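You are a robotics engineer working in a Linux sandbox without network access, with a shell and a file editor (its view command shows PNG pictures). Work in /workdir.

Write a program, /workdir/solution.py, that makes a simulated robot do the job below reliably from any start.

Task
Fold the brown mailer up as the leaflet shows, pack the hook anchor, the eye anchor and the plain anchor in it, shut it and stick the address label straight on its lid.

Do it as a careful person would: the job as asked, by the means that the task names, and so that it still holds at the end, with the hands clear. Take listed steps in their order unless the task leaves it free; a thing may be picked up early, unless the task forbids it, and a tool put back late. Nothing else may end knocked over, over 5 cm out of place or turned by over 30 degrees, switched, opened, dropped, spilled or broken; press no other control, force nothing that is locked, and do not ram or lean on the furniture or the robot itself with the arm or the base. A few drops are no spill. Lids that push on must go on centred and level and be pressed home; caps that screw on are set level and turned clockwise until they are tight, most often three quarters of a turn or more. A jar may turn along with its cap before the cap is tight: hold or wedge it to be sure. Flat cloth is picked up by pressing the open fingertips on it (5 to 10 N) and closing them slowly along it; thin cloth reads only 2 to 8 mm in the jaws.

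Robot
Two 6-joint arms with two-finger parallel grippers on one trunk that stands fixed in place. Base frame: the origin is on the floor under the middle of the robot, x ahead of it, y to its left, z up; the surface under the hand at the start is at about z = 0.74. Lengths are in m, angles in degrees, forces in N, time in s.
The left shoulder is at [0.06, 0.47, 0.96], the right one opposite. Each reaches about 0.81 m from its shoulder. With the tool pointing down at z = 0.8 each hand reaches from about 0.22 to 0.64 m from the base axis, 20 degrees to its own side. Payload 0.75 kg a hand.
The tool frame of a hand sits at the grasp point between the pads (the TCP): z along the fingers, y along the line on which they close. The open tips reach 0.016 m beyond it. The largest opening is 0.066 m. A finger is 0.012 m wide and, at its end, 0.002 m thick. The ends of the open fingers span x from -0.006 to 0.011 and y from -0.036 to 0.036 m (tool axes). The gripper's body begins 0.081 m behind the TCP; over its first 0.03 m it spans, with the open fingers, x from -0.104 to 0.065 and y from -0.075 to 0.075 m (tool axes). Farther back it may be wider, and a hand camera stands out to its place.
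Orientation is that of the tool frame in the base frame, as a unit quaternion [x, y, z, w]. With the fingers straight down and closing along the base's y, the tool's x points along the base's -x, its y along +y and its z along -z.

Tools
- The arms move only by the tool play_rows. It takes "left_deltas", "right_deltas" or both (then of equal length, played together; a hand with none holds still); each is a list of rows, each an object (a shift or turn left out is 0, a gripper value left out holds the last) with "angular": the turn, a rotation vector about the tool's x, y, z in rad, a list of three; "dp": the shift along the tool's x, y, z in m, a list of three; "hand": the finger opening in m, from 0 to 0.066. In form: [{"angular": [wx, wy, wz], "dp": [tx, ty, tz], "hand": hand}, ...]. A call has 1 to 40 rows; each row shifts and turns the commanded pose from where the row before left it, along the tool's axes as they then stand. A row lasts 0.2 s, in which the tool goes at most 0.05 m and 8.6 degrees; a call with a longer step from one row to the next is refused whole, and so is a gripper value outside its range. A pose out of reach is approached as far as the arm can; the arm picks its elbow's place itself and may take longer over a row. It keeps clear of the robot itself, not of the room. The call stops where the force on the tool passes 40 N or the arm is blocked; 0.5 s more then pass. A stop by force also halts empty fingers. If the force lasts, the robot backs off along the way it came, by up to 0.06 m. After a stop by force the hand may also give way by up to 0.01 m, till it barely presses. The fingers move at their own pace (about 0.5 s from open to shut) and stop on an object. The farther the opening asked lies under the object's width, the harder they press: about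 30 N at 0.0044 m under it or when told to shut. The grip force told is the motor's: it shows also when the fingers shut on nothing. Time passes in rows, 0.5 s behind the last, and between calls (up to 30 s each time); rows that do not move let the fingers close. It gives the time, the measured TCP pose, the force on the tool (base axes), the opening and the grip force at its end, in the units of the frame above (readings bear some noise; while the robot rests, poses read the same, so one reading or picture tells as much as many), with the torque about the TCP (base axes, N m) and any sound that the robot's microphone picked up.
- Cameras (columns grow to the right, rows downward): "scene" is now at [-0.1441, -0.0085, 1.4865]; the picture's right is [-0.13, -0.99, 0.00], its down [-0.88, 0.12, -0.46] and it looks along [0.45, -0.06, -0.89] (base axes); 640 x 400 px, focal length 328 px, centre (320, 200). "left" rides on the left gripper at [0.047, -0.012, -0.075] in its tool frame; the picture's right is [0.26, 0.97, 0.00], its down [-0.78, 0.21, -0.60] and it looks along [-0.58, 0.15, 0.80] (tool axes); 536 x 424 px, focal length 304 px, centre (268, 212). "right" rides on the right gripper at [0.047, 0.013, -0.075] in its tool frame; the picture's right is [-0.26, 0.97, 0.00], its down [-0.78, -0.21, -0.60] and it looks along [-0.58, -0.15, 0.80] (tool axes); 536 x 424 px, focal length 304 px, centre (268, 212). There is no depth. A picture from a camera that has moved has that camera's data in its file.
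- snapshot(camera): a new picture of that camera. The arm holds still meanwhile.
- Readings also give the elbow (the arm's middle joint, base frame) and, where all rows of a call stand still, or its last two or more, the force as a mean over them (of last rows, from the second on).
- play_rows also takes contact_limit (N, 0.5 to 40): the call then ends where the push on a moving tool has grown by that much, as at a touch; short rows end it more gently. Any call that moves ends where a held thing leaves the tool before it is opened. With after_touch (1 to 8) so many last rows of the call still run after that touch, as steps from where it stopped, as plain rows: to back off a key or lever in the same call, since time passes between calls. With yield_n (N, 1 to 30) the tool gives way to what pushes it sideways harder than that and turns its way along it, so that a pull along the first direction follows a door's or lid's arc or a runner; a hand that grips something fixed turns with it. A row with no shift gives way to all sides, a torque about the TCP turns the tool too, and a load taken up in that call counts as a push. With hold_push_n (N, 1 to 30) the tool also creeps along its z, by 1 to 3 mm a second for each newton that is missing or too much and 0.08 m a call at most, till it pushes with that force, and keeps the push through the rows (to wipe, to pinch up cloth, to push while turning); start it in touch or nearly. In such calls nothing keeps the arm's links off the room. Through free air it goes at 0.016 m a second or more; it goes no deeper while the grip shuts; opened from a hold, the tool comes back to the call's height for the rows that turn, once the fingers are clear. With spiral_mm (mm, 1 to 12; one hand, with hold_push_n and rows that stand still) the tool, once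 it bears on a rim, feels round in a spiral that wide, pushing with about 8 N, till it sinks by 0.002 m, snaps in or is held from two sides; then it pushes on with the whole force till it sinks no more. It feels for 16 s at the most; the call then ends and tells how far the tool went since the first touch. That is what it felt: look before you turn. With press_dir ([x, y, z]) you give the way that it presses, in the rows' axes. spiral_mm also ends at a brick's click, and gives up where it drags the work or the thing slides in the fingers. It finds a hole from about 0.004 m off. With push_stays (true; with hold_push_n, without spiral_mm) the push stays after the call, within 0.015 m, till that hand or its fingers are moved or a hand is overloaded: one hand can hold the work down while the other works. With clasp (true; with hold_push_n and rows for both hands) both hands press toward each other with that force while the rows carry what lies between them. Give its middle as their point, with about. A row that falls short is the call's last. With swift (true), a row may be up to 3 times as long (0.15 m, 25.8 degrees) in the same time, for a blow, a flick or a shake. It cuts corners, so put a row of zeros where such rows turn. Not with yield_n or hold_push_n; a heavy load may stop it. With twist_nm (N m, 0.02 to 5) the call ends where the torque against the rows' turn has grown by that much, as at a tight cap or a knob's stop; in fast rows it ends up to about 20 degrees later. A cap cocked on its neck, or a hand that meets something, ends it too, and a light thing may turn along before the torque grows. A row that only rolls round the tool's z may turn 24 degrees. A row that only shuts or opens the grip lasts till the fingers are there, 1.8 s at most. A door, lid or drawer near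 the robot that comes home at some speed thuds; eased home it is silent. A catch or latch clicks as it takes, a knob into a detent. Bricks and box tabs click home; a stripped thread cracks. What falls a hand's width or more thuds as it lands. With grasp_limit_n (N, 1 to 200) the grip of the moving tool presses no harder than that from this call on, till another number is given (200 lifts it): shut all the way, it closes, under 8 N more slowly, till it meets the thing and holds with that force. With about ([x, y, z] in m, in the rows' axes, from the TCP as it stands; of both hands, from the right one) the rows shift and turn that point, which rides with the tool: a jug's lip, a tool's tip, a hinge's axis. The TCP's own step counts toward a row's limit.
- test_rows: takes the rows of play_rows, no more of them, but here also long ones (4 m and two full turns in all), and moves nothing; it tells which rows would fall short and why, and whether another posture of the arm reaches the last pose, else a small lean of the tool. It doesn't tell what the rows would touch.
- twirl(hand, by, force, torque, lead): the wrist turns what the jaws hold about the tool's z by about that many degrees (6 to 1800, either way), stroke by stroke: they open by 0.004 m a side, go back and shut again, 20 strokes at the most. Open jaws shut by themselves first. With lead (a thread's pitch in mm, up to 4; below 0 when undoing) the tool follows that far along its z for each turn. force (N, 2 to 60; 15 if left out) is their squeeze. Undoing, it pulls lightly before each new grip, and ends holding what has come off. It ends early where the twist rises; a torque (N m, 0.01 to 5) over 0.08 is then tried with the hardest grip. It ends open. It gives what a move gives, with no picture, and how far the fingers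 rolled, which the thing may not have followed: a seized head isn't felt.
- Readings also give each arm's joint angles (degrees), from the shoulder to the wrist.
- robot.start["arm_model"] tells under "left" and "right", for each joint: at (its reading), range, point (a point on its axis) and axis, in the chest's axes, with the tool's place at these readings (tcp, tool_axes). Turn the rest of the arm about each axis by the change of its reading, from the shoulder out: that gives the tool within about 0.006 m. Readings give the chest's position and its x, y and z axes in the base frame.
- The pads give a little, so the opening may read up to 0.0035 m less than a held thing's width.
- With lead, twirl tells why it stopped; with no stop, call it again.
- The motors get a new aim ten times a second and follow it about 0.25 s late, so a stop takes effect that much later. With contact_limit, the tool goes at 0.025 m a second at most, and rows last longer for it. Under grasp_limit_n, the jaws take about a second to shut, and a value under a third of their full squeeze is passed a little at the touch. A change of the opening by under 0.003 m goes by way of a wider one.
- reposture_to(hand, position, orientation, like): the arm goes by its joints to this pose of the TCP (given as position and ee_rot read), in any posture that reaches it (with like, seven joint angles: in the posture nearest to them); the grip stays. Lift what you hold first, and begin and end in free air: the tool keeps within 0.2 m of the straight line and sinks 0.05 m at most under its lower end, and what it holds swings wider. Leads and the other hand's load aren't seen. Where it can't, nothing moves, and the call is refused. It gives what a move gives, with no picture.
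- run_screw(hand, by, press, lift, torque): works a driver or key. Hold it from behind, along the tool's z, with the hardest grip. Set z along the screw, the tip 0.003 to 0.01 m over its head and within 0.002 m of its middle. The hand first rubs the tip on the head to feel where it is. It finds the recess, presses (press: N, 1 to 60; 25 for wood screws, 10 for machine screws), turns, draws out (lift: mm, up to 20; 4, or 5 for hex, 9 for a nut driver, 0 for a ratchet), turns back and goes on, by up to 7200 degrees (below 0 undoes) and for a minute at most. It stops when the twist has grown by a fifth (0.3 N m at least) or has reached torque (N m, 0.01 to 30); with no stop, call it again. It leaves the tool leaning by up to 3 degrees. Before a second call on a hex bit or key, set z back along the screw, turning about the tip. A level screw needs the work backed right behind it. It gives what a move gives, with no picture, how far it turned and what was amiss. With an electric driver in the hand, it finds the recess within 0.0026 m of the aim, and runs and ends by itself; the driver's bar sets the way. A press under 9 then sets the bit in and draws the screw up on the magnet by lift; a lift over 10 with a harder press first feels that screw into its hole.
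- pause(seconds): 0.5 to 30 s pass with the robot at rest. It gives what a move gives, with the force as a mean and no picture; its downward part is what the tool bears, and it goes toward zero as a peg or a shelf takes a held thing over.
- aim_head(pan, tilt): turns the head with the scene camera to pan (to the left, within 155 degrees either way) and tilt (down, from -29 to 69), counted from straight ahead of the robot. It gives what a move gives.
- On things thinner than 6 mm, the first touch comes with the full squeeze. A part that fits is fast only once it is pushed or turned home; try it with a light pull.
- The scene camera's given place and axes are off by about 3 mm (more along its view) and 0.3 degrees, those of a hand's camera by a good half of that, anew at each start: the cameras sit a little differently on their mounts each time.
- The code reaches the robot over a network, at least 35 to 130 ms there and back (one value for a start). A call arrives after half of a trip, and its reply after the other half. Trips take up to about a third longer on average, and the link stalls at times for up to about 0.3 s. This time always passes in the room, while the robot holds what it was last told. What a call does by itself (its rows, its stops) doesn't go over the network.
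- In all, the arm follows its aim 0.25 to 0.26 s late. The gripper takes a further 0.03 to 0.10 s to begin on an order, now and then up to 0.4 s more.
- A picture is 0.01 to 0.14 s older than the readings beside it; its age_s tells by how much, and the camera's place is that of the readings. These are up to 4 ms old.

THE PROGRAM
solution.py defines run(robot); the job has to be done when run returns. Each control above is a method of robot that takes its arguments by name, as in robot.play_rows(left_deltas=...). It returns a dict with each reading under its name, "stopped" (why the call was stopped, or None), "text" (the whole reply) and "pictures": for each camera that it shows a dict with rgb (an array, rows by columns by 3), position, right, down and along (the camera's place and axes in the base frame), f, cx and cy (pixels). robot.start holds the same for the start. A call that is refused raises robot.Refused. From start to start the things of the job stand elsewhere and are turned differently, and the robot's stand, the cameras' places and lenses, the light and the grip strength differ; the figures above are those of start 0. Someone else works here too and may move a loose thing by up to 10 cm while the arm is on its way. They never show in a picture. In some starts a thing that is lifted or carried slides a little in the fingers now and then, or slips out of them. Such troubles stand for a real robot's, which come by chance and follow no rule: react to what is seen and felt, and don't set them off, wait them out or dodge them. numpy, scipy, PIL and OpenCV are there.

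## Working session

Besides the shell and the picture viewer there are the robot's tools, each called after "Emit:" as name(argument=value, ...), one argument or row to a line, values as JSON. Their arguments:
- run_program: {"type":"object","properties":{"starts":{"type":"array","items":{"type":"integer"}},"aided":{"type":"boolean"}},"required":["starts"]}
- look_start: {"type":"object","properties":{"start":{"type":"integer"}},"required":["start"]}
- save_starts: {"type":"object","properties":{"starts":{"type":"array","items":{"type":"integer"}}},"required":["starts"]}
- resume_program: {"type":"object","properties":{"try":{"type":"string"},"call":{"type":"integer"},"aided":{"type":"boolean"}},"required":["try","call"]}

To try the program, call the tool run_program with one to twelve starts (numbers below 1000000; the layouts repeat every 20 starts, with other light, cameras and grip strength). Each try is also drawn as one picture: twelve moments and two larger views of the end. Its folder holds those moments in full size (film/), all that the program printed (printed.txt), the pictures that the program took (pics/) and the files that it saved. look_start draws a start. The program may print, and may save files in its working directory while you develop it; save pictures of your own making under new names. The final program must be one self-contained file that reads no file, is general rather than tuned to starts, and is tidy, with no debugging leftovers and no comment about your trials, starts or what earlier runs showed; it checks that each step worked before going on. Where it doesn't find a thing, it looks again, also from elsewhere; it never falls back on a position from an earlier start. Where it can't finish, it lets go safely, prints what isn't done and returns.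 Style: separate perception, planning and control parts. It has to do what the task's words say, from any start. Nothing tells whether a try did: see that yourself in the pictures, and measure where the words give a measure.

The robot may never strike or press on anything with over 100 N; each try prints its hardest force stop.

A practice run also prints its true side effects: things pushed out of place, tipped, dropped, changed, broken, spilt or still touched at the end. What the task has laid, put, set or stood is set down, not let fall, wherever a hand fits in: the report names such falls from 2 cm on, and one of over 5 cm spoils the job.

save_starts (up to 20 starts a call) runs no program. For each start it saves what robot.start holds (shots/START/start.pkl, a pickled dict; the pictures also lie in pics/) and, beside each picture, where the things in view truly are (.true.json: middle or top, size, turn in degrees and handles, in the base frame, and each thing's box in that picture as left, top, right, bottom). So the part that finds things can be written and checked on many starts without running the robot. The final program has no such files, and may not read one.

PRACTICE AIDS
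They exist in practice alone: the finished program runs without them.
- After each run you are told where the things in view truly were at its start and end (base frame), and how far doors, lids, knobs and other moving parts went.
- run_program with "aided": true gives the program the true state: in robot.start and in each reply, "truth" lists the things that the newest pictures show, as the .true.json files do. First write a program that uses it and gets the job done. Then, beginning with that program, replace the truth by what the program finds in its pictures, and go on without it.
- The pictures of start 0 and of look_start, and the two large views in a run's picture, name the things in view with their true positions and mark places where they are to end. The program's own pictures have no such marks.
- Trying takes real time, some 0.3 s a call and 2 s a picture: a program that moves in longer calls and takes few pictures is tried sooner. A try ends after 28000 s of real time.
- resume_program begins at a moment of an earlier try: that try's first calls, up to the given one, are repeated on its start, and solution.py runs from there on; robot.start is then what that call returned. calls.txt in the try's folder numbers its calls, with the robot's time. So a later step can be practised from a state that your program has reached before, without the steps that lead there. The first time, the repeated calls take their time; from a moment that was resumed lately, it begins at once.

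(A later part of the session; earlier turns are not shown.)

```bash
cd /workdir && sed -n 1,270p src/z_dev.py
```

```text
# ---------------------------------------------------------------- development harness
import pickle, glob
from PIL import Image
np.set_printoptions(precision=1,suppress=True,linewidth=200)
SH={'front wall':'F','back wall':'B','lid':'Lid','tuck flap':'T','left front ear':'lfe','right front ear':'rfe','left back ear':'lbe','right back ear':'rbe','left outer wall':'Lo','right outer wall':'Ro','left wall top':'Lt','right wall top':'Rt','left inner wall':'Li','right inner wall':'Ri','left lid wing':'lw','right lid wing':'rw'}
DQ18={LEFT:vec(-0.06,-0.24,0.36,1.01,-0.74,3.28),RIGHT:vec(0.38,0.39,-0.31,-1.88,0.39,1.56)}
class Spy:
    def __init__(s,robot,n=0):
        s.r=robot; s.start=robot.start; s.n=n; s.Refused=robot.Refused; s.T={}; s.seen=set(); s.note(robot.start); s.last=robot.start
    def note(s,r):
        if 'truth' in r:
            s.seen={t['name'] for t in r['truth']}
            for t in r['truth']: s.T[t['name']]=t
    def __getattr__(s,k):
        f=getattr(s.r,k)
        def g(**a):
            r=f(**a); s.n+=1; s.note(r); s.last=r
            x=[l for l in r['text'].split('\n') if any(w in l for w in('short','sound','click','thud','heard'))]
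            if r['stopped'] or x: print('  !!',s.n,(r['stopped'] or '')[:110],[l[:150] for l in x])
            return r
        return g
    def ang(s,n):
        for k,v in SH.items():
            if v==n: return s.T['brown mailer '+k]['now']
    def box(s):
        t=s.T['brown mailer']; ti=s.T.get('brown mailer front wall')
        yaw=t['yaw']+90
        return on_table(1000*t['centre'][0],1000*t['centre'][1],yaw)
def log(A,tag='',sides=()):
    s=A.robot; o=f'{s.n} {tag}'
    for side in sides:
        p=A.at(side).p; e=p-A.goal(side).p; F=A.frame.R.T@A.arm[side].felt
        o+=f" {HAND[side][0]}({p[0]:.0f},{p[1]:.0f},{p[2]:.0f}) e({e[0]:.0f},{e[1]:.0f},{e[2]:.0f}) F({F[0]:.0f},{F[1]:.0f},{F[2]:.0f}) w{A.arm[side].width:.1f}"
    d=tangles(A)
    o+=" | "+" ".join(f"{v}{'=' if 'brown mailer '+k in s.seen else '~'}{d[KEY[v]]:.0f}" for k,v in SH.items() if abs(d.get(KEY[v],0))>1.5)
    if 'brown mailer' in s.seen:
        t=s.T['brown mailer']; c=A.frame.inv(1000*vec(*t['centre'])); o+=f" box({c[0]:.0f},{c[1]:.0f},{c[2]:.0f} y{wrap(t['yaw']+90-A.frame.yaw):.0f} t{t['tilt']})"
    print(o)
def snap(A,cam,name=None):
    r=A.robot.snapshot(camera=cam); c=r['pictures'][cam]
    if name:
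        Image.fromarray(c['rgb']).save(name+'.png'); pickle.dump(dict(pic=c,truth=r.get('truth'),q={k:a.q for k,a in A.arm.items()},frame=tuple(A.frame),bel=pack(A.bel.__dict__),T=A.robot.T),open(name+'.pkl','wb'))
    return c
def pack(x):
    if isinstance(x,Pose): return ('POSE',x.p,x.R)
    if isinstance(x,dict): return {k:pack(v) for k,v in x.items()}
    return x
def unpack(x):
    if isinstance(x,tuple) and len(x)==3 and isinstance(x[0],str) and x[0]=='POSE': return Pose(x[1],x[2])
    if isinstance(x,dict): return {k:unpack(v) for k,v in x.items()}
    return x
def save(A,tag='',extra=None):
    n=A.robot.n; pickle.dump(pack(dict(arm={k:a.__dict__ for k,a in A.arm.items()},frame=A.frame,T=A.robot.T,bel=A.bel.__dict__,extra=extra)),open(f'st{n}.pkl','wb')); print('## checkpoint',n,tag)
def load(robot,run,n):
    d=unpack(pickle.load(open(glob.glob(f'/workdir/runs/{run}*/st{n}.pkl')[0],'rb')))
    A=Arms.__new__(Arms); A.robot=Spy(robot,n); A.robot.T={**d['T'],**A.robot.T}; A.frame=d['frame']; A.clicks=0; A.arm={}; A.extra=d['extra']; A.bel=Belief(); A.bel.__dict__=d['bel']
    for k,v in d['arm'].items(): A.arm[k]=Arm.__new__(Arm); A.arm[k].__dict__=v
    return A
KEY={'F':'front','B':'back','Lid':'lid','T':'flap','lfe':('ear',-1,1),'rfe':('ear',-1,-1),'lbe':('ear',1,1),'rbe':('ear',1,-1),'Lo':('outer',1),'Ro':('outer',-1),'Lt':('top',1),'Rt':('top',-1),'Li':('inner',1),'Ri':('inner',-1),'lw':('wing',1),'rw':('wing',-1)}
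def tangles(A):
    d={KEY[v]:A.robot.T['brown mailer '+k]['now'] for k,v in SH.items() if 'brown mailer '+k in A.robot.T}
    for wall,end in (('front',-1),('back',1)):
        for sd in ('left','right'):
            n=f'brown mailer {sd} {wall} ear'
            if n in A.robot.seen and f'brown mailer {wall} wall' not in A.robot.seen:
                ax=A.robot.box().R.T@vec(*A.robot.T[n]['axis']); k=end*(1 if sd=='left' else -1)
                d[wall]=atan2(k*ax[2],k*end*ax[0]); A.robot.T.setdefault(f'brown mailer {wall} wall',{})['now']=d[wall]
    return d
def look(A,side,name=None,mount=False,loose=None):
    n=name or f'v{A.robot.n+1}'
    v=View(snap(A,HAND[side],n)); B=A.bel; B.angles=tangles(A)
    if mount: B.mount[side]=measure_mount(v,side); print('mount',B.mount[side].p-nominal_mount(side).p)
    p0=A.at(side).p
    f=B.see(v,side,A.arm[side].q,loose)
    for k,a in A.arm.items(): a.calibrate(B.offsets(k))
    A.frame=B.place; t=A.robot.box()
    print(f'{A.robot.n} look {HAND[side][0]} {f.score:.2f} {f.pieces} tipshift',A.at(side).p-p0,'box-true',A.frame.p-t.p,round(A.frame.yaw-t.yaw,1))
    return f
def fresh(robot):
    A=Arms(Spy(robot)); A.bel=Belief()
    A.take(A.robot.aim_head(pan=0,tilt=60)); snap(A,'scene'); A.bel.put(A.robot.box(),0,0); A.frame=A.bel.place
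    for i,(p,back,cl) in enumerate([((-10,130,110),(0,0.25,1),(0,1,0)),((10,120,70),(0.25,0.7,1),(1,0,0)),((60,140,50),(0,0.5,1),(0,1,0))]):
        A.play({s:[Way(vec(*p)*[1,s,1],tool(vec(*back)*[1,s,1],vec(*cl)*[s,1,1]),OPEN)] for s in HAND},learn=True)
        for s in HAND: look(A,s,mount=i==0)
    print(A.bel.offsets(LEFT),A.bel.offsets(RIGHT)); snap(A,'scene')
    return A
def rebox(A,shift=2,spin=1):
    snap(A,'scene'); A.bel.put(A.robot.box(),shift,spin); A.frame=A.bel.place
def go(A,side,*ways,tag='',quiet=False,**k):
    ok=A.move(side,*ways,**k)
    if not quiet: log(A,tag,[side])
    return ok
def hold(A,side,u,v,tilt=20,force=18,gap=OPEN,back=None,closing=None):
    R=tool(lean(side*V,tilt) if back is None else back,side*U if closing is None else closing)
    A.move(side,Way(vec(u,v,90),R,gap,None,0*Z),Way(vec(u,v,20)),learn=True)
    go(A,side,Way(vec(u,v,5),speed=5),Way(force=-force*Z),tag='hold')
def unhold(A,side,z=90):
    p=A.at(side).p
    A.move(side,Way(force=0*Z),Way(vec(p[0],p[1],z),speed=20))
def pry(A,side,edge,out,radius,angle,tilt=20,closing=1,lg=False,push=4):
    """friction-lift with the outer fingertip"""
    back=lean(out,tilt); R=tool(back,closing*out); off=-closing*R[:,1]*OPEN/2
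    P=lambda r,z:edge+r*out+z*Z+off
    A.move(side,Way(P(6,70),R,OPEN,None,0*Z),Way(P(6,16)),learn=True)
    look(A,side)
    A.move(side,Way(P(6,8),R),learn=True)
    go(A,side,Way(P(6,0.5),speed=3),Way(force=-4*Z),tag='touch')
    z=(A.at(side).p-off)[2]; print('touch z',round(z,1))
    go(A,side,Way(P(0,z),speed=2,force=-5*Z-2*out),Way(force=-4*Z-push*out),Way(force=-2*Z-push*out),tag='edge')
    W=[Way(P(radius*(cos(a)-1),z+radius*sin(a)),speed=3.5,force=-push*(1+a/120)*(cos(a)*out+sin(a)*Z)) for a in steps(0,angle,6)]
    if lg:
        for i in range(0,len(W),3): go(A,side,*W[i:i+3])
    else: go(A,side,*W,tag='arc')
    a=angle-8; r=radius+14
    go(A,side,Way(P(r*cos(a)-radius,z+r*sin(a)),speed=6,force=0*Z),Way(P(12,r*sin(a)+10),speed=20),tag='free')
def nip(A,side,edge,out,length,angle,closing=1,sidelean=0,clear=3.5,squeeze=6,press=15,lg=True,tag='nip'):
    """edge: point on the free edge (z=0); out: outward direction; length: hinge to edge"""
    ax=np.cross(out,Z)          # folding axis
    def R(a): return turn(ax,a)@tool(lean(ax,sidelean),closing*out)
    a0=-3
    def P(a,w,heel,z=0): return heel+turn(ax,a)@out*w/2+z*Z
    heel=edge+(clear-OPEN)*out+3*Z
    A.move(side,Way(P(a0,OPEN,heel,60),R(a0),OPEN,None,0*Z),Way(P(a0,OPEN,heel,14)),learn=True,grasp_limit_n=squeeze)
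    look(A,side)
    A.move(side,Way(P(a0,OPEN,heel,8),R(a0)),learn=True)
    go(A,side,Way(P(a0,OPEN,heel,0),speed=3),Way(force=-8*Z),tag='touch')
    w=OPEN-clear
    A.arm[side].gap=0
    go(A,side,Way(P(a0,w,heel,0)),Way(),Way(),Way(force=-press*Z),tag='squeeze')
    W=[Way(P(a,w,heel),R(a)) for a in steps(a0,angle,3)]
    if lg:
        for i in range(0,len(W),4): go(A,side,*W[i:i+4],tag='  lift')
    else: go(A,side,*W,tag='lift')
    snap(A,'scene',tag+'_s'); log(A,'top',[side])
    A.arm[side].gap=OPEN
    go(A,side,Way(),Way(),Way(force=0*Z),Way(P(angle,w,heel,25)+5*out,speed=8),Way(P(angle,w,heel,80)),tag='free',grasp_limit_n=200)
def scoop_way(hinge,out,tilt=35,closing=1,gap=OPEN):
    R=tool(lean(out,tilt),closing*out); off=-closing*R[:,1]*gap/2
    def P(a,r,back=0):  # tip behind the panel at angle a
        return hinge+r*(cos(a)*out+sin(a)*Z)+(1.5+back)*(sin(a)*out-cos(a)*Z)+off
    return R,P,off

def drag2(A,target,force=10,pts=None,speed=8,tilt=20):
    pts=pts or {s:vec(0,s*120,3) for s in HAND}
    R={s:tool(lean(s*V,tilt),V) for s in HAND}
    A.play({s:[Way(pts[s]+70*Z,R[s],0,None,0*Z),Way(pts[s]+12*Z)] for s in HAND},learn=True,grasp_limit_n=200)
    A.play({s:[Way(pts[s],speed=4),Way(force=-force*Z)] for s in HAND}); log(A,'press',HAND)
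    rel=A.frame.inv@target; n=max(1,int(abs(rel.yaw)/5))
    A.play({s:[Way(k*rel.p*[1,1,0]+turn(Z,k*rel.yaw)@pts[s],speed=speed) for k in np.linspace(0,1,n+1)[1:]] for s in HAND})
    A.frame=target; log(A,'dragged',HAND)
    A.play({s:[Way(force=0*Z),Way(pts[s]+70*Z,speed=20)] for s in HAND}); rebox(A)
def tips(A,side,tag=''):
    p=A.at(side); w=A.arm[side].width; a,b=p.p+p.R[:,1]*w/2,p.p-p.R[:,1]*w/2
    print(f'{A.robot.n} {tag} tips',a.round(1),b.round(1),'w',round(w,1),'F',(A.frame.R.T@A.arm[side].felt).round(0))
def drag2(A,target,force=7,pts=None,speed=8,tilt=15):
    pts=pts or {s:vec(0,s*115,3) for s in HAND}
    R={s:tool(lean(s*V,tilt),V) for s in HAND}
    A.play({s:[Way(pts[s]+70*Z,R[s],0,None,0*Z),Way(pts[s]+12*Z)] for s in HAND},learn=True,grasp_limit_n=200)
    rel=A.frame.inv@target; n=max(1,int(abs(rel.yaw)/5))
    P={s:[k*rel.p*[1,1,0]+turn(Z,k*rel.yaw)@pts[s] for k in np.linspace(0,1,n+1)] for s in HAND}
    A.play({s:[Way(pts[s],speed=4),Way(force=-force*Z)]+[Way(b,speed=speed,force=-force*Z+0.5*force*unit(b-a)) for a,b in zip(P[s],P[s][1:])]+[Way(),Way(force=-force*Z)] for s in HAND})
    A.frame=target; log(A,'dragged',HAND)
    A.play({s:[Way(force=0*Z),Way(pts[s]+70*Z,speed=20)] for s in HAND}); rebox(A)
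def nip(A,side,edge,out,angle,closing=1,sidelean=0,clear=2.5,squeeze=13,press=24,tag='nip'):
    ax=np.cross(out,Z)
    def R(a): return turn(ax,a)@tool(lean(ax,sidelean),closing*out)
    def P(a,w,z=0): return heel+turn(ax,a)@out*w/2+z*Z
    heel=edge+(clear-OPEN)*out+3*Z; a0=-2.2
    A.move(side,Way(P(a0,OPEN,50),R(a0),OPEN,None,0*Z),Way(P(a0,OPEN,18)),learn=True,grasp_limit_n=squeeze)
    look(A,side)
    A.move(side,Way(P(a0,OPEN,8),R(a0)),learn=True)
    A.move(side,Way(P(a0,OPEN,1),speed=3),Way(force=-press*Z))
    A.arm[side].gap=54
    A.move(side,Way(P(a0,63,0)),Way(),Way(),Way(),*[Way(P(a,62.5),R(a)) for a in steps(a0,angle,3)],Way(),Way()); tips(A,side,tag); log(A)
    A.arm[side].gap=OPEN
    go(A,side,Way(),Way(),Way(force=0*Z),Way(P(angle,62,25)+5*out,speed=8),Way(P(angle/2,62,60),R(angle/2)),tag='free',grasp_limit_n=200)
def nip(A,side,edge,out,angle,closing=1,sidelean=0,clear=3,squeeze=6,press=15,tag='nip'):
    ax=np.cross(out,Z)
    def R(a): return turn(ax,a)@tool(lean(ax,sidelean),closing*out)
    def P(a,w,z=0): return heel+turn(ax,a)@out*w/2+z*Z
    heel=edge+(clear-OPEN)*out+3*Z; a0=-2.6
    A.move(side,Way(P(a0,OPEN,50),R(a0),OPEN,None,0*Z),Way(P(a0,OPEN,18)),learn=True,grasp_limit_n=squeeze)
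    look(A,side)
    A.move(side,Way(P(a0,OPEN,8),R(a0)),learn=True)
    A.move(side,Way(P(a0,OPEN,1),speed=3),Way(force=-press*Z))
    A.arm[side].gap=54
    A.move(side,Way(P(a0,63,0)),Way(),Way(),Way(),*[Way(P(a,62.5),R(a)) for a in steps(a0,angle,3)],Way(),Way()); tips(A,side,tag); log(A)
    A.arm[side].gap=OPEN
    go(A,side,Way(),Way(),Way(force=0*Z),Way(P(angle,62,25)+5*out,speed=8),Way(P(angle/2,62,60),R(angle/2)),tag='free',grasp_limit_n=200)
def ori(side,az,ln,roll):
    d=cos(az)*side*V-sin(az)*U
    return turn(np.cross(Z,d),ln)@turn(Z,side*roll)@tool(Z,side*U)
def ear_pt(end,side,ph,o,r=42,z=27):
    hinge=vec(end*WALL_U,side*EAR_V,0); d=cos(ph)*side*V-sin(ph)*end*U; n=sin(ph)*side*V+cos(ph)*end*U
    return hinge+r*d+z*Z+o*n
NORMAL=vec(45,25,110,0,45,45)
FLIP=vec(35,35,110,-90,-35,0)
def ear_ways(end,side,phs,z=16):
    W=[]
    for ph in phs:
        K=(-15,30,60,90,125,150)
        if end==BACK: az=np.interp(ph,K,(0,0,10,10,20,25)); ln=np.interp(ph,K,(45,45,45,45,50,50)); o=np.interp(ph,K,(22,11,7,5,3,4))
        else: az=np.interp(ph,K,(5,0,-5,-10,-10,-10)); ln=np.interp(ph,K,(40,40,40,38,35,35)); o=np.interp(ph,K,(24,13,6,5,6,6))
        W.append(Way(ear_pt(end,side,ph,o,44,z),ori(side,az,ln,-60),speed=9))
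    return W
def fold_ear(A,end,side,top=150,hold=12):
    w=ear_ways(end,side,[-18])[0]
    A.move(side,Way(w.p+30*side*V+65*Z,w.R,OPEN),Way(w.p+30*side*V+25*Z),learn=True); log(A,'hover',[side])
    A.bel.doubt(1.5,.5); look(A,side)
    go(A,side,Way(w.p+12*side*V+8*Z,w.R,0),Way(w.p),learn=True,tag='start')
    for phs in ((0,15,30),(45,60),(75,90),(108,125),(138,top)): go(A,side,*ear_ways(end,side,phs),tag=str(phs[-1]))
    A.wait(hold); log(A)
    W=ear_ways(end,side,(125,100,75,60))
    go(A,side,*[w._replace(speed=15) for w in W],Way(W[-1].p+35*side*V+40*Z),tag='free')
def nip(A,side,edge,out,angle,closing=1,clear=3,squeeze=6,press=15,tag='nip',hold=3):
    ax=np.cross(out,Z)
    def R(a): return turn(ax,a)@tool(Z,closing*out)
    def P(a,w,z=0): return heel+turn(ax,a)@out*w/2+z*Z
    heel=edge+(clear-OPEN)*out+3*Z; a0=-2.6
    A.move(side,Way(P(a0,OPEN,50),R(a0),OPEN,None,0*Z),Way(P(a0,OPEN,18)),learn=True,grasp_limit_n=squeeze)
    A.bel.doubt(1.5,.5); look(A,side)
    go(A,side,Way(P(a0,OPEN,8),R(a0)),learn=True,tag='over')
    A.move(side,Way(P(a0,OPEN,1),speed=3),Way(force=-press*Z))
    A.arm[side].gap=54
    A.move(side,Way(P(a0,63,0)),Way(),Way(),Way(),*[Way(P(a,62.5),R(a)) for a in steps(a0,angle,3)],*[Way()]*(5*hold)); tips(A,side,tag); log(A)
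    A.arm[side].gap=OPEN
    go(A,side,Way(),Way(),Way(force=0*Z),Way(P(angle,62,25)+5*out,speed=8),Way(P(angle/2,62,70),R(angle/2)),tag='free',grasp_limit_n=200)
def fold_ear(A,end,side,top=150,hold=12):
    w=ear_ways(end,side,[-18])[0]
    A.move(side,Way(w.p+30*side*V+65*Z,w.R,OPEN),Way(w.p+30*side*V+25*Z),learn=True)
    A.bel.doubt(1.5,.5); look(A,side)
    A.move(side,Way(w.p+12*side*V+8*Z,w.R,0),Way(w.p),learn=True)
    go(A,side,*ear_ways(end,side,(0,15,30,45,60,75,90,108,125,138,top)),tag='ear')
    A.wait(hold)
    W=ear_ways(end,side,(125,100,75,60))
    go(A,side,*[w._replace(speed=15) for w in W],Way(W[-1].p+35*side*V+40*Z),tag='free')
def side_R(side,l,bk=6): return turn(V,bk)@tool(lean(side*V,l),-V)
def scoop_side(A,side,u=-8):
    R=side_R(side,33,0); c=-side*R[:,1]; g=OPEN
    def O(v,z): return vec(u,side*v,z)-c*g/2
    A.move(side,Way(O(230,60),R,g),Way(O(230,25)),learn=True)
    A.bel.doubt(1.5,.5); look(A,side)
    go(A,side,Way(O(228,4),R,speed=10),learn=True,tag='low')
    def P(a,r): return O(98.3+r*cos(a)+1.5*sin(a),1.5+r*sin(a)-1.5*cos(a))
    go(A,side,Way(O(208,4),speed=4),*[Way(P(a,108),speed=6) for a in (8,15)],tag='in')
    for aa in ((25,35,45),(55,65,75),(83,90)): go(A,side,*[Way(P(a,106),speed=10) for a in aa],tag=str(aa[-1]))
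    A.wait(4)
    go(A,side,*[Way(P(a,106),speed=15) for a in (75,60,45)],Way(P(42,135),speed=15),tag='free')
def roll_side(A,side,u=-8):
    def W(I,l,g,speed=6):
        R=side_R(side,l); return Way(vec(u,side*I[0],I[1])-side*R[:,1]*g/2,R,g,speed)
    go(A,side,W((215,100),25,52,20),W((205,60),25,52,20),learn=True,tag='ready')
    go(A,side,*[W((101+120*cos(a),120*sin(a)-18),25,52,10) for a in (42,55,65,78,90)],tag='up')
    for k in ([((83,98),25,52),((68,88),25,52)],[((58,76),25,52)],[((52,62),25,53)],[((54,45),21,49)],[((62,31),15,40)],[((76,22),8,25)],[((90,20),3,10)]):
        go(A,side,*[W(*x) for x in k],tag=str(k[-1]))
    go(A,side,Way(gap=0),Way(),Way(),Way(),tag='shut')
def erect(A,end,side):
    R=ori(side,0,45,-60)
    if end==BACK:
        go(A,side,Way(vec(60,side*185,110),R),Way(vec(135,side*175,115)),Way(vec(125,side*118,110)),Way(vec(56,side*118,112),speed=8),Way(),tag='erect')
        go(A,side,Way(vec(90,side*125,112),speed=12),Way(vec(90,side*185,120)),tag='free')
    else:
        go(A,side,Way(vec(-50,side*150,75),R),Way(vec(-85,side*125,65)),Way(vec(-85,side*86,40)),Way(vec(-62,side*86,40),speed=4),Way(),tag='erect')
        go(A,side,Way(vec(-78,side*90,42),speed=8),Way(vec(-70,side*150,85)),tag='free')
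def roll_side(A,side,u=-8):
    def W(I,l,g,speed=6):
        R=side_R(side,l); return Way(vec(u,side*I[0],I[1])-side*R[:,1]*g/2,R,g,speed)
    A.move(side,W((215,100),25,52,20),W((205,60),25,52,20),learn=True)
```

```bash
cd /workdir && sed -n 270,520p src/z_dev.py
```

```text
    A.move(side,W((215,100),25,52,20),W((205,60),25,52,20),learn=True)
    go(A,side,*[W((101+120*cos(a),120*sin(a)-18),25,52,10) for a in (42,55,65,78,90)],*[W(*x) for x in (((83,98),25,52),((68,88),25,52),((58,76),25,54),((50,62),25,57))],tag='over')
    for k in ([((51,45),21,54),((60,30),15,44)],[((76,20),8,26)],[((89,16),3,12)]):
        if not go(A,side,*[W(*x) for x in k],tag=str(k[-1])): go(A,side,W(*k[-1]),tag='again')
        print([l for l in A.robot.last['text'].split('\n') if not l.startswith(('left','right','chest','head','clock'))])
    go(A,side,Way(gap=0),Way(),Way(),Way(force=-8*Z),Way(),tag='shut')
    print([l for l in A.robot.last['text'].split('\n') if not l.startswith(('left','right','chest','head','clock'))],[k for k in A.robot.last if not k.startswith(('left','right'))])
def carry(A,side,target):
    T=A.goal(side); rel=A.frame.inv@target; rel=Pose(rel.p*[1,1,0],rel.R); G=rel@T
    go(A,side,Way(force=0*Z),Way(G.p,G.R,speed=15),Way(),tag='carry')
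    A.bel.put(target,3,1.5); A.frame=A.bel.place
def roll_side(A,side,u=-8):
    def W(I,l,g,speed=6):
        R=side_R(side,l); return Way(vec(u,side*I[0],I[1])-side*R[:,1]*g/2,R,g,speed)
    A.move(side,W((215,100),25,52,20),W((205,60),25,52,20),learn=True)
    go(A,side,*[W((101+120*cos(a),120*sin(a)-18),25,52,10) for a in (42,55,65,78,90)],*[W(*x) for x in (((83,98),25,52),((68,88),25,52),((58,76),25,54),((50,62),25,57))],tag='over')
    go(A,side,*[W(*x) for x in (((51,45),21,54),((60,30),15,44),((76,20),8,26),((89,16),3,12))],tag='in'); log(A,'',[-side])
    go(A,side,Way(gap=0),Way(),Way(),Way(force=-8*Z),Way(),tag='shut')
def roll_side(A,side,u=-8):
    def W(I,l,g,speed=6):
        R=side_R(side,l); return Way(vec(u,side*I[0],I[1])-side*R[:,1]*g/2,R,g,speed)
    A.move(side,W((215,100),25,52,20),W((205,60),25,52,20),learn=True)
    go(A,side,*[W((101+120*cos(a),120*sin(a)-18),25,52,10) for a in (42,55,65,78,90)],*[W(*x) for x in (((83,98),25,52),((68,88),25,52),((58,76),25,54),((50,62),25,57))],tag='over')
    go(A,side,*[W(*x) for x in (((51,45),21,54),((55,28),16,50),((62,19),12,43))],tag='low')
    go(A,side,*[W(*x) for x in (((76,22),7,28),((90,30),3,12))],tag='in'); log(A,'',[-side])
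    go(A,side,Way(gap=6),Way(),Way(),tag='shut')
    go(A,side,Way(force=-15*Z),Way(),tag='down')
def tab(A,side):
    a=tangles(A); print('     tab',[a[(k,side)] for k in('outer','top','inner')],folded(('inner',side),a)(vec(0,side*222,1.5))[1:].round(1))
TURNED=vec(50,30,100,30,45,-130)
def roll_side(A,side,u=-8):
    def W(I,l,g,speed=6):
        R=ori(side,0,l,np.interp(I[0],(110,205),(-90,-72))); return Way(vec(u,side*I[0],I[1])-side*R[:,1]*g/2,R,g,speed)
    w=W((190,135),15,OPEN)
    A.move(side,Way(w.p+[0,0,10])); A.reposture(side,w.p,w.R,TURNED)
    A.move(side,W((200,110),20,OPEN,20),learn=True); A.bel.doubt(1.5,.5); look(A,side)
    A.move(side,W((215,100),22,52,20),W((205,60),22,52,20),learn=True)
    go(A,side,*[W((101+120*cos(a),120*sin(a)-18),25,52,10) for a in (42,55,65,78,90)],*[W(*x) for x in (((83,98),25,52),((68,88),25,52),((58,76),25,54),((50,62),25,57))],tag='over')
    go(A,side,*[W(*x) for x in (((51,45),21,54),((55,28),16,50),((62,19),12,43),((76,22),8,28),((89,30),5,12))],tag='in'); tab(A,side)
    c=vec(u,side*95,30)
    for k in range(2):
        go(A,side,Way(c,side_R(side,5,0),0,force=0*Z),Way(),Way(),tag='shut'); tab(A,side)
        go(A,side,Way(force=-8*Z),Way(R=side_R(side,0,0)),Way(),tag='0'); tab(A,side)
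        go(A,side,Way(R=side_R(side,-7,0)),Way(),tag='-7'); tab(A,side)
        go(A,side,Way(gap=14,force=0*Z),Way(),Way(R=side_R(side,5,0)),tag='loose'); tab(A,side)
def seat(A,side,u=-8):
    go(A,side,Way(gap=24),Way(vec(u,side*95,72),speed=15),Way(vec(u,side*91,68),side_R(side,0,0),3),Way(),learn=True,tag='over'); tab(A,side)
    go(A,side,Way(vec(u,side*91,61),speed=4),Way(force=-26*Z),Way(),tag='top'); tab(A,side)
    go(A,side,Way(force=0*Z),Way(vec(u,side*93,72)),tag='off'); tab(A,side)
def roll_side(A,side,u=-8):
    def W(I,l,g,speed=6):
        R=ori(side,0,l,np.interp(I[0],(110,205),(-90,-72))); return Way(vec(u,side*I[0],I[1])-side*R[:,1]*g/2,R,g,speed)
    w=W((190,135),15,OPEN)
    A.move(side,Way(w.p+[0,0,10])); A.reposture(side,w.p,w.R,TURNED)
    A.move(side,W((200,110),20,OPEN,20),learn=True); A.bel.doubt(1.5,.5); look(A,side)
    A.move(side,W((215,100),22,52,20),W((205,60),22,52,20),learn=True)
    go(A,side,*[W((101+120*cos(a),120*sin(a)-18),25,52,10) for a in (42,55,65,78,90)],*[W(*x) for x in (((83,98),25,52),((68,88),25,52),((58,76),25,54),((50,62),25,57))],
       *[W(*x) for x in (((51,45),21,54),((55,28),16,50),((62,19),12,43),((76,22),8,28),((89,30),5,12))],tag='in'); tab(A,side)
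    c=vec(u,side*95,30)
    go(A,side,Way(c,side_R(side,5,0),0,force=0*Z),Way(),Way(),Way(force=-8*Z),Way(R=side_R(side,0,0)),Way(R=side_R(side,-7,0)),Way(),tag='-7'); tab(A,side)
    A.move(side,Way(gap=14,force=0*Z),Way(R=side_R(side,0,0)))
def shove(A,side,target,u=-8):
    A.move(side,Way(vec(u,side*95,75),side_R(side,0,0),26),Way(vec(u,side*95,32),speed=15),Way(gap=0),Way(),Way())
    T=A.goal(side); rel=A.frame.inv@target; rel=Pose(rel.p*[1,1,0],rel.R); G=rel@T
    go(A,side,Way(G.p,G.R,speed=15),Way(),tag='carry')
    A.bel.put(target,3,1.5); A.frame=A.bel.place
    go(A,side,Way(gap=26),Way(),Way(vec(u,side*95,85),speed=15),tag='up')
def seat2(A):
    A.play({s:[Way(vec(-8,s*95,85),side_R(s,8,0),OPEN,None,0*Z)] for s in HAND},learn=True)
    for s in HAND: look(A,s)
    A.play({s:[Way(vec(-8,s*92,70),side_R(s,5,0),3),Way()] for s in HAND},learn=True)
    A.play({s:[Way(vec(-8,s*91,61),speed=4),Way(force=-26*Z),Way()] for s in HAND}); log(A,'seat',HAND)
    A.play({s:[Way(force=0*Z),Way(vec(-8,s*95,110))] for s in HAND}); log(A,'off')
def anchor(A,name):
    t=A.robot.T[name+' anchor']; c=A.frame.inv(1000*vec(*t['centre'])); d=A.frame.R.T@vec(cos(t['yaw']),sin(t['yaw']),0)
    return c,d,1000*t['size'][0]
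def pack_one(A,name,u,v,ln):
    side=RIGHT; c,d,L=anchor(A,name); g=c+(33-L/2)*d; g[2]=11
    R=tool(Z,np.cross(d,Z))
    A.move(side,Way(g+100*Z,R,36),Way(g+25*Z),learn=True)
    go(A,side,Way(g+8*Z,speed=8),learn=True,tag='over')
    go(A,side,Way(g,speed=4),Way(gap=0),Way(),Way(),tag='grip')
    Rp=tool(lean(-U,ln),-U); P=vec(u,v,7); b=-Rp[:,2]
    go(A,side,Way(g+20*Z,speed=8),Way(vec(g[0],g[1]+20,85)),Way(vec(-25,-170,85),Rp),Way(P+85*b),Way(P+30*b,speed=15),learn=True,carrying=True,tag='carry')
    snap(A,'right',name+'_in')
    go(A,side,Way(P+10*b,speed=8),learn=True,carrying=True)
    go(A,side,Way(P,speed=3),Way(),carrying=True,tag='down')
    go(A,side,Way(gap=24),Way(),Way(P+40*b,speed=10),Way(P+95*b),Way(vec(-25,-170,100)),tag='up')
    snap(A,'scene'); t=A.robot.T[name+' anchor']; print(name,anchor(A,name)[0],t['yaw'],t['tilt'])
def lid_angles(th,ph=0,ps=0):
    b=np.interp(th,(-6,5),(84,88)); return {'back':b,'lid':th+90-b,('wing',1):ph,('wing',-1):ph,'flap':ps}
def wing_pt(s,th,ph,o,d,a): return folded(('wing',s),lid_angles(th,ph))(vec(LID_U+a,s*(87+d),1.5-o))
def lid_angles(th,ph=0,ps=0):
    b=np.interp(th,(-6,5),(84,90)); return {'back':b,'lid':th+90-b,('wing',1):ph,('wing',-1):ph,'flap':ps}
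def cur_th(A): a=tangles(A); return a['back']+a['lid']-90
def wing_grip(s,th,ph,ln=25):
    F=folded(('wing',s),lid_angles(th,ph)); return Pose(F(vec(LID_U+72,s*(87+28),1.5)),F.R@tool(cos(ln)*U+sin(ln)*s*V,-s*Z))
def back_of(T,d): return T.p-d*T.R[:,2]
def wings1(A):
    th=cur_th(A); G={s:wing_grip(s,th,0) for s in HAND}
    A.play({s:[Way(back_of(G[s],60)+20*s*V,G[s].R,OPEN)] for s in HAND},learn=True)
    A.bel.doubt(3,1)
    for s in HAND: look(A,s)
    A.play({s:[Way(back_of(G[s],40),G[s].R,40),Way(G[s].p,speed=15)] for s in HAND},learn=True)
    A.play({s:[Way(gap=0),Way(),Way()] for s in HAND}); log(A,'pinch',HAND)
    for r,l in ((20,20),(50,45),(85,50),(116,50),(116,50),(85,50),(58,85),(58,116),(58,116),(58,58)):
        A.play({s:[Way(*wing_grip(s,th,a),speed=5)] for s,a in ((RIGHT,r),(LEFT,l))}); log(A,str((r,l)),HAND)
    A.play({s:[Way(gap=30),Way(),Way(back_of(wing_grip(s,th,58),50),speed=15)] for s in HAND}); snap(A,'scene','wings1'); log(A,'free')
def flap_grip(th,ps,dg=25):
    F=folded('flap',lid_angles(th,0,ps)); return Pose(F(vec(FLAP_U+24,-40,1.5)),F.R@tool(cos(dg)*U-sin(dg)*V,Z))
def flap1(A):
    side=RIGHT; th=cur_th(A); G=flap_grip(th,0)
    A.move(side,Way(vec(30,-130,200)),Way(vec(40,-120,235),G.R,OPEN),Way(back_of(G,40)),learn=True)
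    go(A,side,Way(G.p,gap=40,speed=15),Way(gap=0),Way(),Way(),tag='pinch')
    for aa in ((15,30),(45,60),(75,90),(100,108)): go(A,side,*[Way(*flap_grip(th,a),speed=5) for a in aa],tag=str(aa[-1]))
    A.wait(3)
    go(A,side,*[Way(*flap_grip(th,a),speed=8) for a in (90,75,58)],Way(gap=30),Way(),Way(back_of(flap_grip(th,58),45),speed=15),tag='free')
    snap(A,'scene','flap1'); log(A)
def wedge(name,point,R,th,angles,grow=0):
    F=folded('lid',angles); loc=F.inv(folded(name,angles)(point)); g=max(loc[2]+2+grow,0)
    return Way(F(loc-g/2*Z),F.R@R,g,5)
def flap2(A):
    side=RIGHT; th=cur_th(A); R=tool(cos(20)*U-sin(20)*V,Z)
    W=lambda ps,r=36:wedge('flap',vec(FLAP_U+r,-15,-1),R,th,lid_angles(th,0,ps))
    w=W(52,40); b=-w.R[:,2]
    A.move(side,Way(A.goal(side).p+30*Z),Way(w.p+35*b,w.R,w.gap),Way(w.p+15*b,speed=10),learn=True)
    for aa in ((52,65),(80,95),(110,130),(150,165)): go(A,side,*[W(a,np.interp(a,(52,95),(40,36))) for a in aa],tag=str(aa[-1]))
    go(A,side,Way(gap=4),Way(),Way(),tag='squeeze'); A.wait(8); log(A)
    go(A,side,*[W(a) for a in (150,130,110,90)],Way(W(90).p+30*b,speed=15),tag='free'); snap(A,'scene','flap2'); log(A)
def wings2(A):
    th=cur_th(A)
    W=lambda s,ph,d=35:wedge(('wing',s),vec(LID_U+56,s*(87+d),-1),tool(cos(62)*U+sin(62)*s*V,-s*Z),th,lid_angles(th,ph))
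    w={s:W(s,52,39) for s in HAND}
    A.play({s:[Way(vec(40,s*170,215)),Way(w[s].p-45*w[s].R[:,2],w[s].R,OPEN)] for s in HAND},learn=True)
    for s in HAND: look(A,s)
    A.play({s:[Way(w[s].p-15*w[s].R[:,2],w[s].R,w[s].gap,10)] for s in HAND},learn=True)
    for aa in ((52,65),(80,95),(110,130),(150,165)): A.play({s:[W(s,a,np.interp(a,(52,95),(39,35))) for a in aa] for s in HAND}); log(A,str(aa[-1]),HAND)
    A.play({s:[Way(gap=4),Way(),Way()] for s in HAND}); log(A,'squeeze',HAND); A.wait(8); log(A)
    A.play({s:[W(s,a) for a in (150,130,110,90)]+[Way(W(s,90).p-40*w[s].R[:,2],speed=15)] for s in HAND}); snap(A,'scene','wings2'); log(A,'free')
def log(A,tag='',sides=()):
    s=A.robot; o=f'{s.n} {tag}'
    for side in sides:
        p=A.at(side).p; e=p-A.goal(side).p; F=A.frame.R.T@A.arm[side].felt
        o+=f" {HAND[side][0]}({p[0]:.0f},{p[1]:.0f},{p[2]:.0f}) e({e[0]:.0f},{e[1]:.0f},{e[2]:.0f}) F({F[0]:.0f},{F[1]:.0f},{F[2]:.0f}) w{A.arm[side].width:.1f}"
    d=tangles(A); done=min(d.get(('inner',1),0),d.get(('inner',-1),0))>80
    o+=" | "+" ".join(f"{v}{'=' if 'brown mailer '+k in s.seen else '~'}{d[KEY[v]]:.0f}" for k,v in SH.items() if abs(d.get(KEY[v],0))>1.5 and (not done or v in('B','Lid','T','lw','rw')))
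    if 'brown mailer' in s.seen:
        t=s.T['brown mailer']; c=A.frame.inv(1000*vec(*t['centre'])); o+=f" box({c[0]:.0f},{c[1]:.0f},{c[2]:.0f} y{wrap(t['yaw']+90-A.frame.yaw):.0f} t{t['tilt']})"
    print(o)
def hold_wall(A,s,u=-25,force=12):
    R=ori(s,0,30,-70)
    A.move(s,Way(vec(u,s*135,130),R,0,None,0*Z),Way(vec(u,s*100,72),speed=15),learn=True)
    go(A,s,Way(vec(u,s*96,60),speed=4),Way(force=-force*Z),tag='hold')
def wedge(name,point,R,angles,room):
    F=folded('lid',angles); loc=F.inv(folded(name,angles)(point)); g=max(loc[2]+room,0)
    return Way(F(loc-g/2*Z),F.R@R,g,5)
def flap2(A):
    side=RIGHT; th=cur_th(A); R=tool(cos(20)*U-sin(20)*V,Z)
    W=lambda ps,r=35:wedge('flap',vec(FLAP_U+r,-15,-1),R,lid_angles(th,0,ps),np.interp(ps,(100,150),(9,2)))
    w=W(52,37); b=-w.R[:,2]
    A.move(side,Way(A.goal(side).p+30*Z),Way(w.p+35*b,w.R,w.gap),Way(w.p+15*b,speed=10),learn=True)
    for aa in ((52,65),(80,95),(110,130),(150,165)): go(A,side,*[W(a,np.interp(a,(52,95),(37,35))) for a in aa],tag=str(aa[-1]))
    go(A,side,Way(gap=4),Way(),Way(),tag='squeeze'); A.wait(8); log(A)
    go(A,side,*[W(a) for a in (150,130,110,90)],Way(W(90).p+30*b,speed=15),tag='free'); snap(A,'scene','flap2'); log(A)
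def wings2(A):
    th=cur_th(A)
    W=lambda s,ph,d=34:wedge(('wing',s),vec(LID_U+56,s*(87+d),-1),tool(cos(62)*U+sin(62)*s*V,-s*Z),lid_angles(th,ph),np.interp(ph,(100,150),(9,2)))
    w={s:W(s,55,35) for s in HAND}
    A.play({s:[Way(vec(40,s*180,200),ori(s,0,40,0)),Way(w[s].p-45*w[s].R[:,2],w[s].R,OPEN)] for s in HAND},learn=True)
    for s in HAND: snap(A,HAND[s],f'w2{HAND[s]}')
    A.play({s:[Way(w[s].p-15*w[s].R[:,2],w[s].R,w[s].gap,10)] for s in HAND},learn=True)
    for aa in ((55,65),(80,95),(110,130),(150,165)): A.play({s:[W(s,a) for a in aa] for s in HAND}); log(A,str(aa[-1]),HAND)
    A.play({s:[Way(gap=4),Way(),Way()] for s in HAND}); log(A,'squeeze',HAND); A.wait(8); log(A)
    A.play({s:[W(s,a) for a in (150,130,110,90)]+[Way(W(s,90).p-40*w[s].R[:,2],speed=15)] for s in HAND}); snap(A,'scene','wings2'); log(A,'free')
def shut(A):
    side=RIGHT
    def W(th,o=0,a=80): return Way(folded('lid',lid_angles(th))(vec(LID_U+a,-20,-o)),tool(lean(-V,25)+U*np.interp(th,(0,60),(0.25,0)),-V),0,8)
    w=W(-6,25)
    A.move(side,Way(vec(70,-150,190),w.R,0),Way(vec(105,-100,190)),w._replace(speed=20),learn=True)
    for aa in (((-6,12),(10,8)),((25,3),),((35,0),),((50,0),),((62,0),),((72,0),),((82,0),),((90,0),)): go(A,side,*[W(*a) for a in aa],tag=str(aa[-1]))
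    go(A,side,Way(force=-15*Z),Way(),tag='press'); A.wait(5)
    go(A,side,Way(force=0*Z),Way(A.goal(side).p+15*Z,speed=5),Way(vec(-20,-130,150)),tag='free')
def wings1(A):
    th=cur_th(A); G={s:wing_grip(s,th,0) for s in HAND}
    A.play({s:[Way(back_of(G[s],60)+20*s*V,G[s].R,OPEN)] for s in HAND},learn=True)
    A.bel.doubt(3,1)
    for s in HAND: look(A,s)
    A.play({s:[Way(back_of(G[s],40),G[s].R,40),Way(G[s].p,speed=15)] for s in HAND},learn=True)
    A.play({s:[Way(gap=0),Way(),Way(),Way(force=-6*Z)]+[Way(*wing_grip(s,th,x[s<0]),speed=5) for x in ((20,20),(45,50),(50,85),(50,116),(50,116),(50,85),(85,58),(116,58),(116,58),(85,58),(58,58))] for s in HAND}); log(A,'rolled',HAND)
    A.play({s:[Way(gap=30,force=0*Z),Way(),Way(back_of(wing_grip(s,th,58),50),speed=15)] for s in HAND}); snap(A,'scene','wings1'); log(A,'free')
def flap1(A):
    side=RIGHT; th=cur_th(A); G=flap_grip(th,0)
    A.move(side,Way(vec(30,-130,200)),Way(vec(40,-120,235),G.R,OPEN),Way(back_of(G,40)),learn=True)
    go(A,side,Way(G.p,gap=40,speed=15),Way(gap=0),Way(),Way(),Way(force=-7*Z),tag='pinch')
    for aa in ((15,30,45,60),(75,90,100,108)): go(A,side,*[Way(*flap_grip(th,a),speed=5) for a in aa],tag=str(aa[-1]))
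    A.wait(3)
    go(A,side,*[Way(*flap_grip(th,a),speed=8) for a in (90,75,58)],Way(gap=30,force=0*Z),Way(),Way(back_of(flap_grip(th,58),45),speed=15),tag='free')
    snap(A,'scene','flap1'); log(A)
def flap2(A):
    side=RIGHT; th=cur_th(A); R=tool(cos(20)*U-sin(20)*V,Z)
    W=lambda ps,r=34:wedge('flap',vec(FLAP_U+r,-15,-1),R,lid_angles(th,0,ps),np.interp(ps,(110,150),(15,2)))
    w=W(52,35); b=-w.R[:,2]
    A.move(side,Way(A.goal(side).p+30*Z),Way(w.p+35*b,w.R,w.gap),Way(w.p+15*b,speed=10),learn=True)
    for aa in ((52,65),(80,95),(110,130),(150,165)): go(A,side,*[W(a) for a in aa],tag=str(aa[-1]))
    go(A,side,Way(gap=4),Way(),Way(),tag='squeeze'); A.wait(5); log(A)
    go(A,side,*[W(a) for a in (150,130,110,90)],Way(W(90).p+30*b,speed=15),tag='free'); snap(A,'scene','flap2'); log(A)
def shut(A):
    side=RIGHT; th0=cur_th(A)
    def W(th,inn,o=0):
        F=folded('lid',lid_angles(th)); c=F(vec(FLAP_U+1.5-inn,-10,0)); R=turn(V,-np.interp(th,(-6,40,80),(-8,8,25)))@tool(lean(-V,22),-U)
        return Way(c-o*R[:,2]+np.interp(th,(-6,40,80),(-6,-2,4))*U,R,30,6)
    A.move(side,Way(vec(70,-150,200),W(th0,0).R,30),W(th0,0,25)._replace(speed=25),learn=True)
    for aa in (((th0,5),),((10,7),),((25,8),),((40,8),),((52,8),),((64,8),),((72,8),),((79,8),)):
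        go(A,side,*[W(th,0,-i) for th,i in aa],tag=str(aa[-1]))
    snap(A,'scene','tucked')
    R=tool(lean(-V,20),-U)
    go(A,side,Way(A.goal(side).p+12*Z+10*U,speed=5),Way(vec(-35,0,95),R,0,8),tag='over')
    go(A,side,Way(vec(-35,0,60),speed=5),Way(force=-15*Z),Way(),tag='press'); A.wait(5)
    go(A,side,Way(force=0*Z),Way(A.goal(side).p+15*Z,speed=5),Way(vec(-20,-130,150)),tag='free')
def wings2(A,hold=2):
    th=cur_th(A)
    W=lambda s,ph,d=34:wedge(('wing',s),vec(LID_U+56,s*(87+d),-1),tool(cos(62)*U+sin(62)*s*V,-s*Z),lid_angles(th,ph),np.interp(ph,(110,150),(13,2)))
    w={s:W(s,55,35) for s in HAND}
    A.play({s:[Way(vec(40,s*180,200),ori(s,0,40,0)),Way(w[s].p-45*w[s].R[:,2],w[s].R,OPEN)] for s in HAND},learn=True)
    for s in HAND: snap(A,HAND[s],f'w2{HAND[s]}')
    A.play({s:[Way(w[s].p-15*w[s].R[:,2],w[s].R,w[s].gap,10)] for s in HAND},learn=True)
    A.play({s:[W(s,a) for a in (55,65,80,95,110,130,150,165)]+[Way(gap=4),Way(),Way()] for s in HAND}); log(A,'squeeze',HAND); A.wait(hold)
    A.play({s:[W(s,a) for a in (150,130,110,90)]+[Way(W(s,90).p-40*w[s].R[:,2],speed=15)] for s in HAND}); snap(A,'scene','wings2'); log(A,'free')
def shut(A):
    side=RIGHT; th0=cur_th(A); v=-10
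    def Rt(t): return turn(V,-t)@tool(lean(-V,18),-U)
    def W(th,ps,t,g,up=0):
        R=Rt(t); p=folded('flap',lid_angles(th,0,ps))(vec(FLAP_U+30,v,0)); return Way(p-R[:,1]*(g/2+1)-up*R[:,2],R,g,5)
    A.move(side,Way(vec(50,-150,220),Rt(0),48),W(th0,60,-4,48,20)._replace(speed=25),learn=True)
    for aa in (((th0,60,-4,48),(5,72,-4,48)),((15,86,-4,46),(25,99,-4,42)),((35,106,0,36),),((50,108,10,37),),((60,108,18,38),),((66,107,22,38),),((71,104,24,39),)):
        go(A,side,*[W(*a) for a in aa],tag=str(aa[-1][:2]))
    def T(th,t,g):
        R=Rt(t); return Way(folded('lid',lid_angles(th))(vec(FLAP_U-32,v,0))+R[:,1]*(g/2+1),R,g,4)
    go(A,side,T(72,5,45),T(76,0,60),tag='off')
    go(A,side,T(82,0,60),T(90,0,60),Way(force=-10*Z),Way(),tag='press'); A.wait(10)
    go(A,side,Way(force=0*Z),Way(A.goal(side).p+15*Z,speed=4),Way(A.goal(side).p+50*Z),Way(vec(-20,-150,150)),tag='free')
def lab(A,tag=''):
    t=A.robot.T['address label']; f=A.robot.T['label feeder']
    print('   label',tag,'address label' in A.robot.seen,A.frame.inv(1000*vec(*t['centre'])),1000*vec(*t['size']),t['yaw'],t['tilt'],t['foot_top_z'],'feeder',f['centre'][:2],f['yaw'])
```

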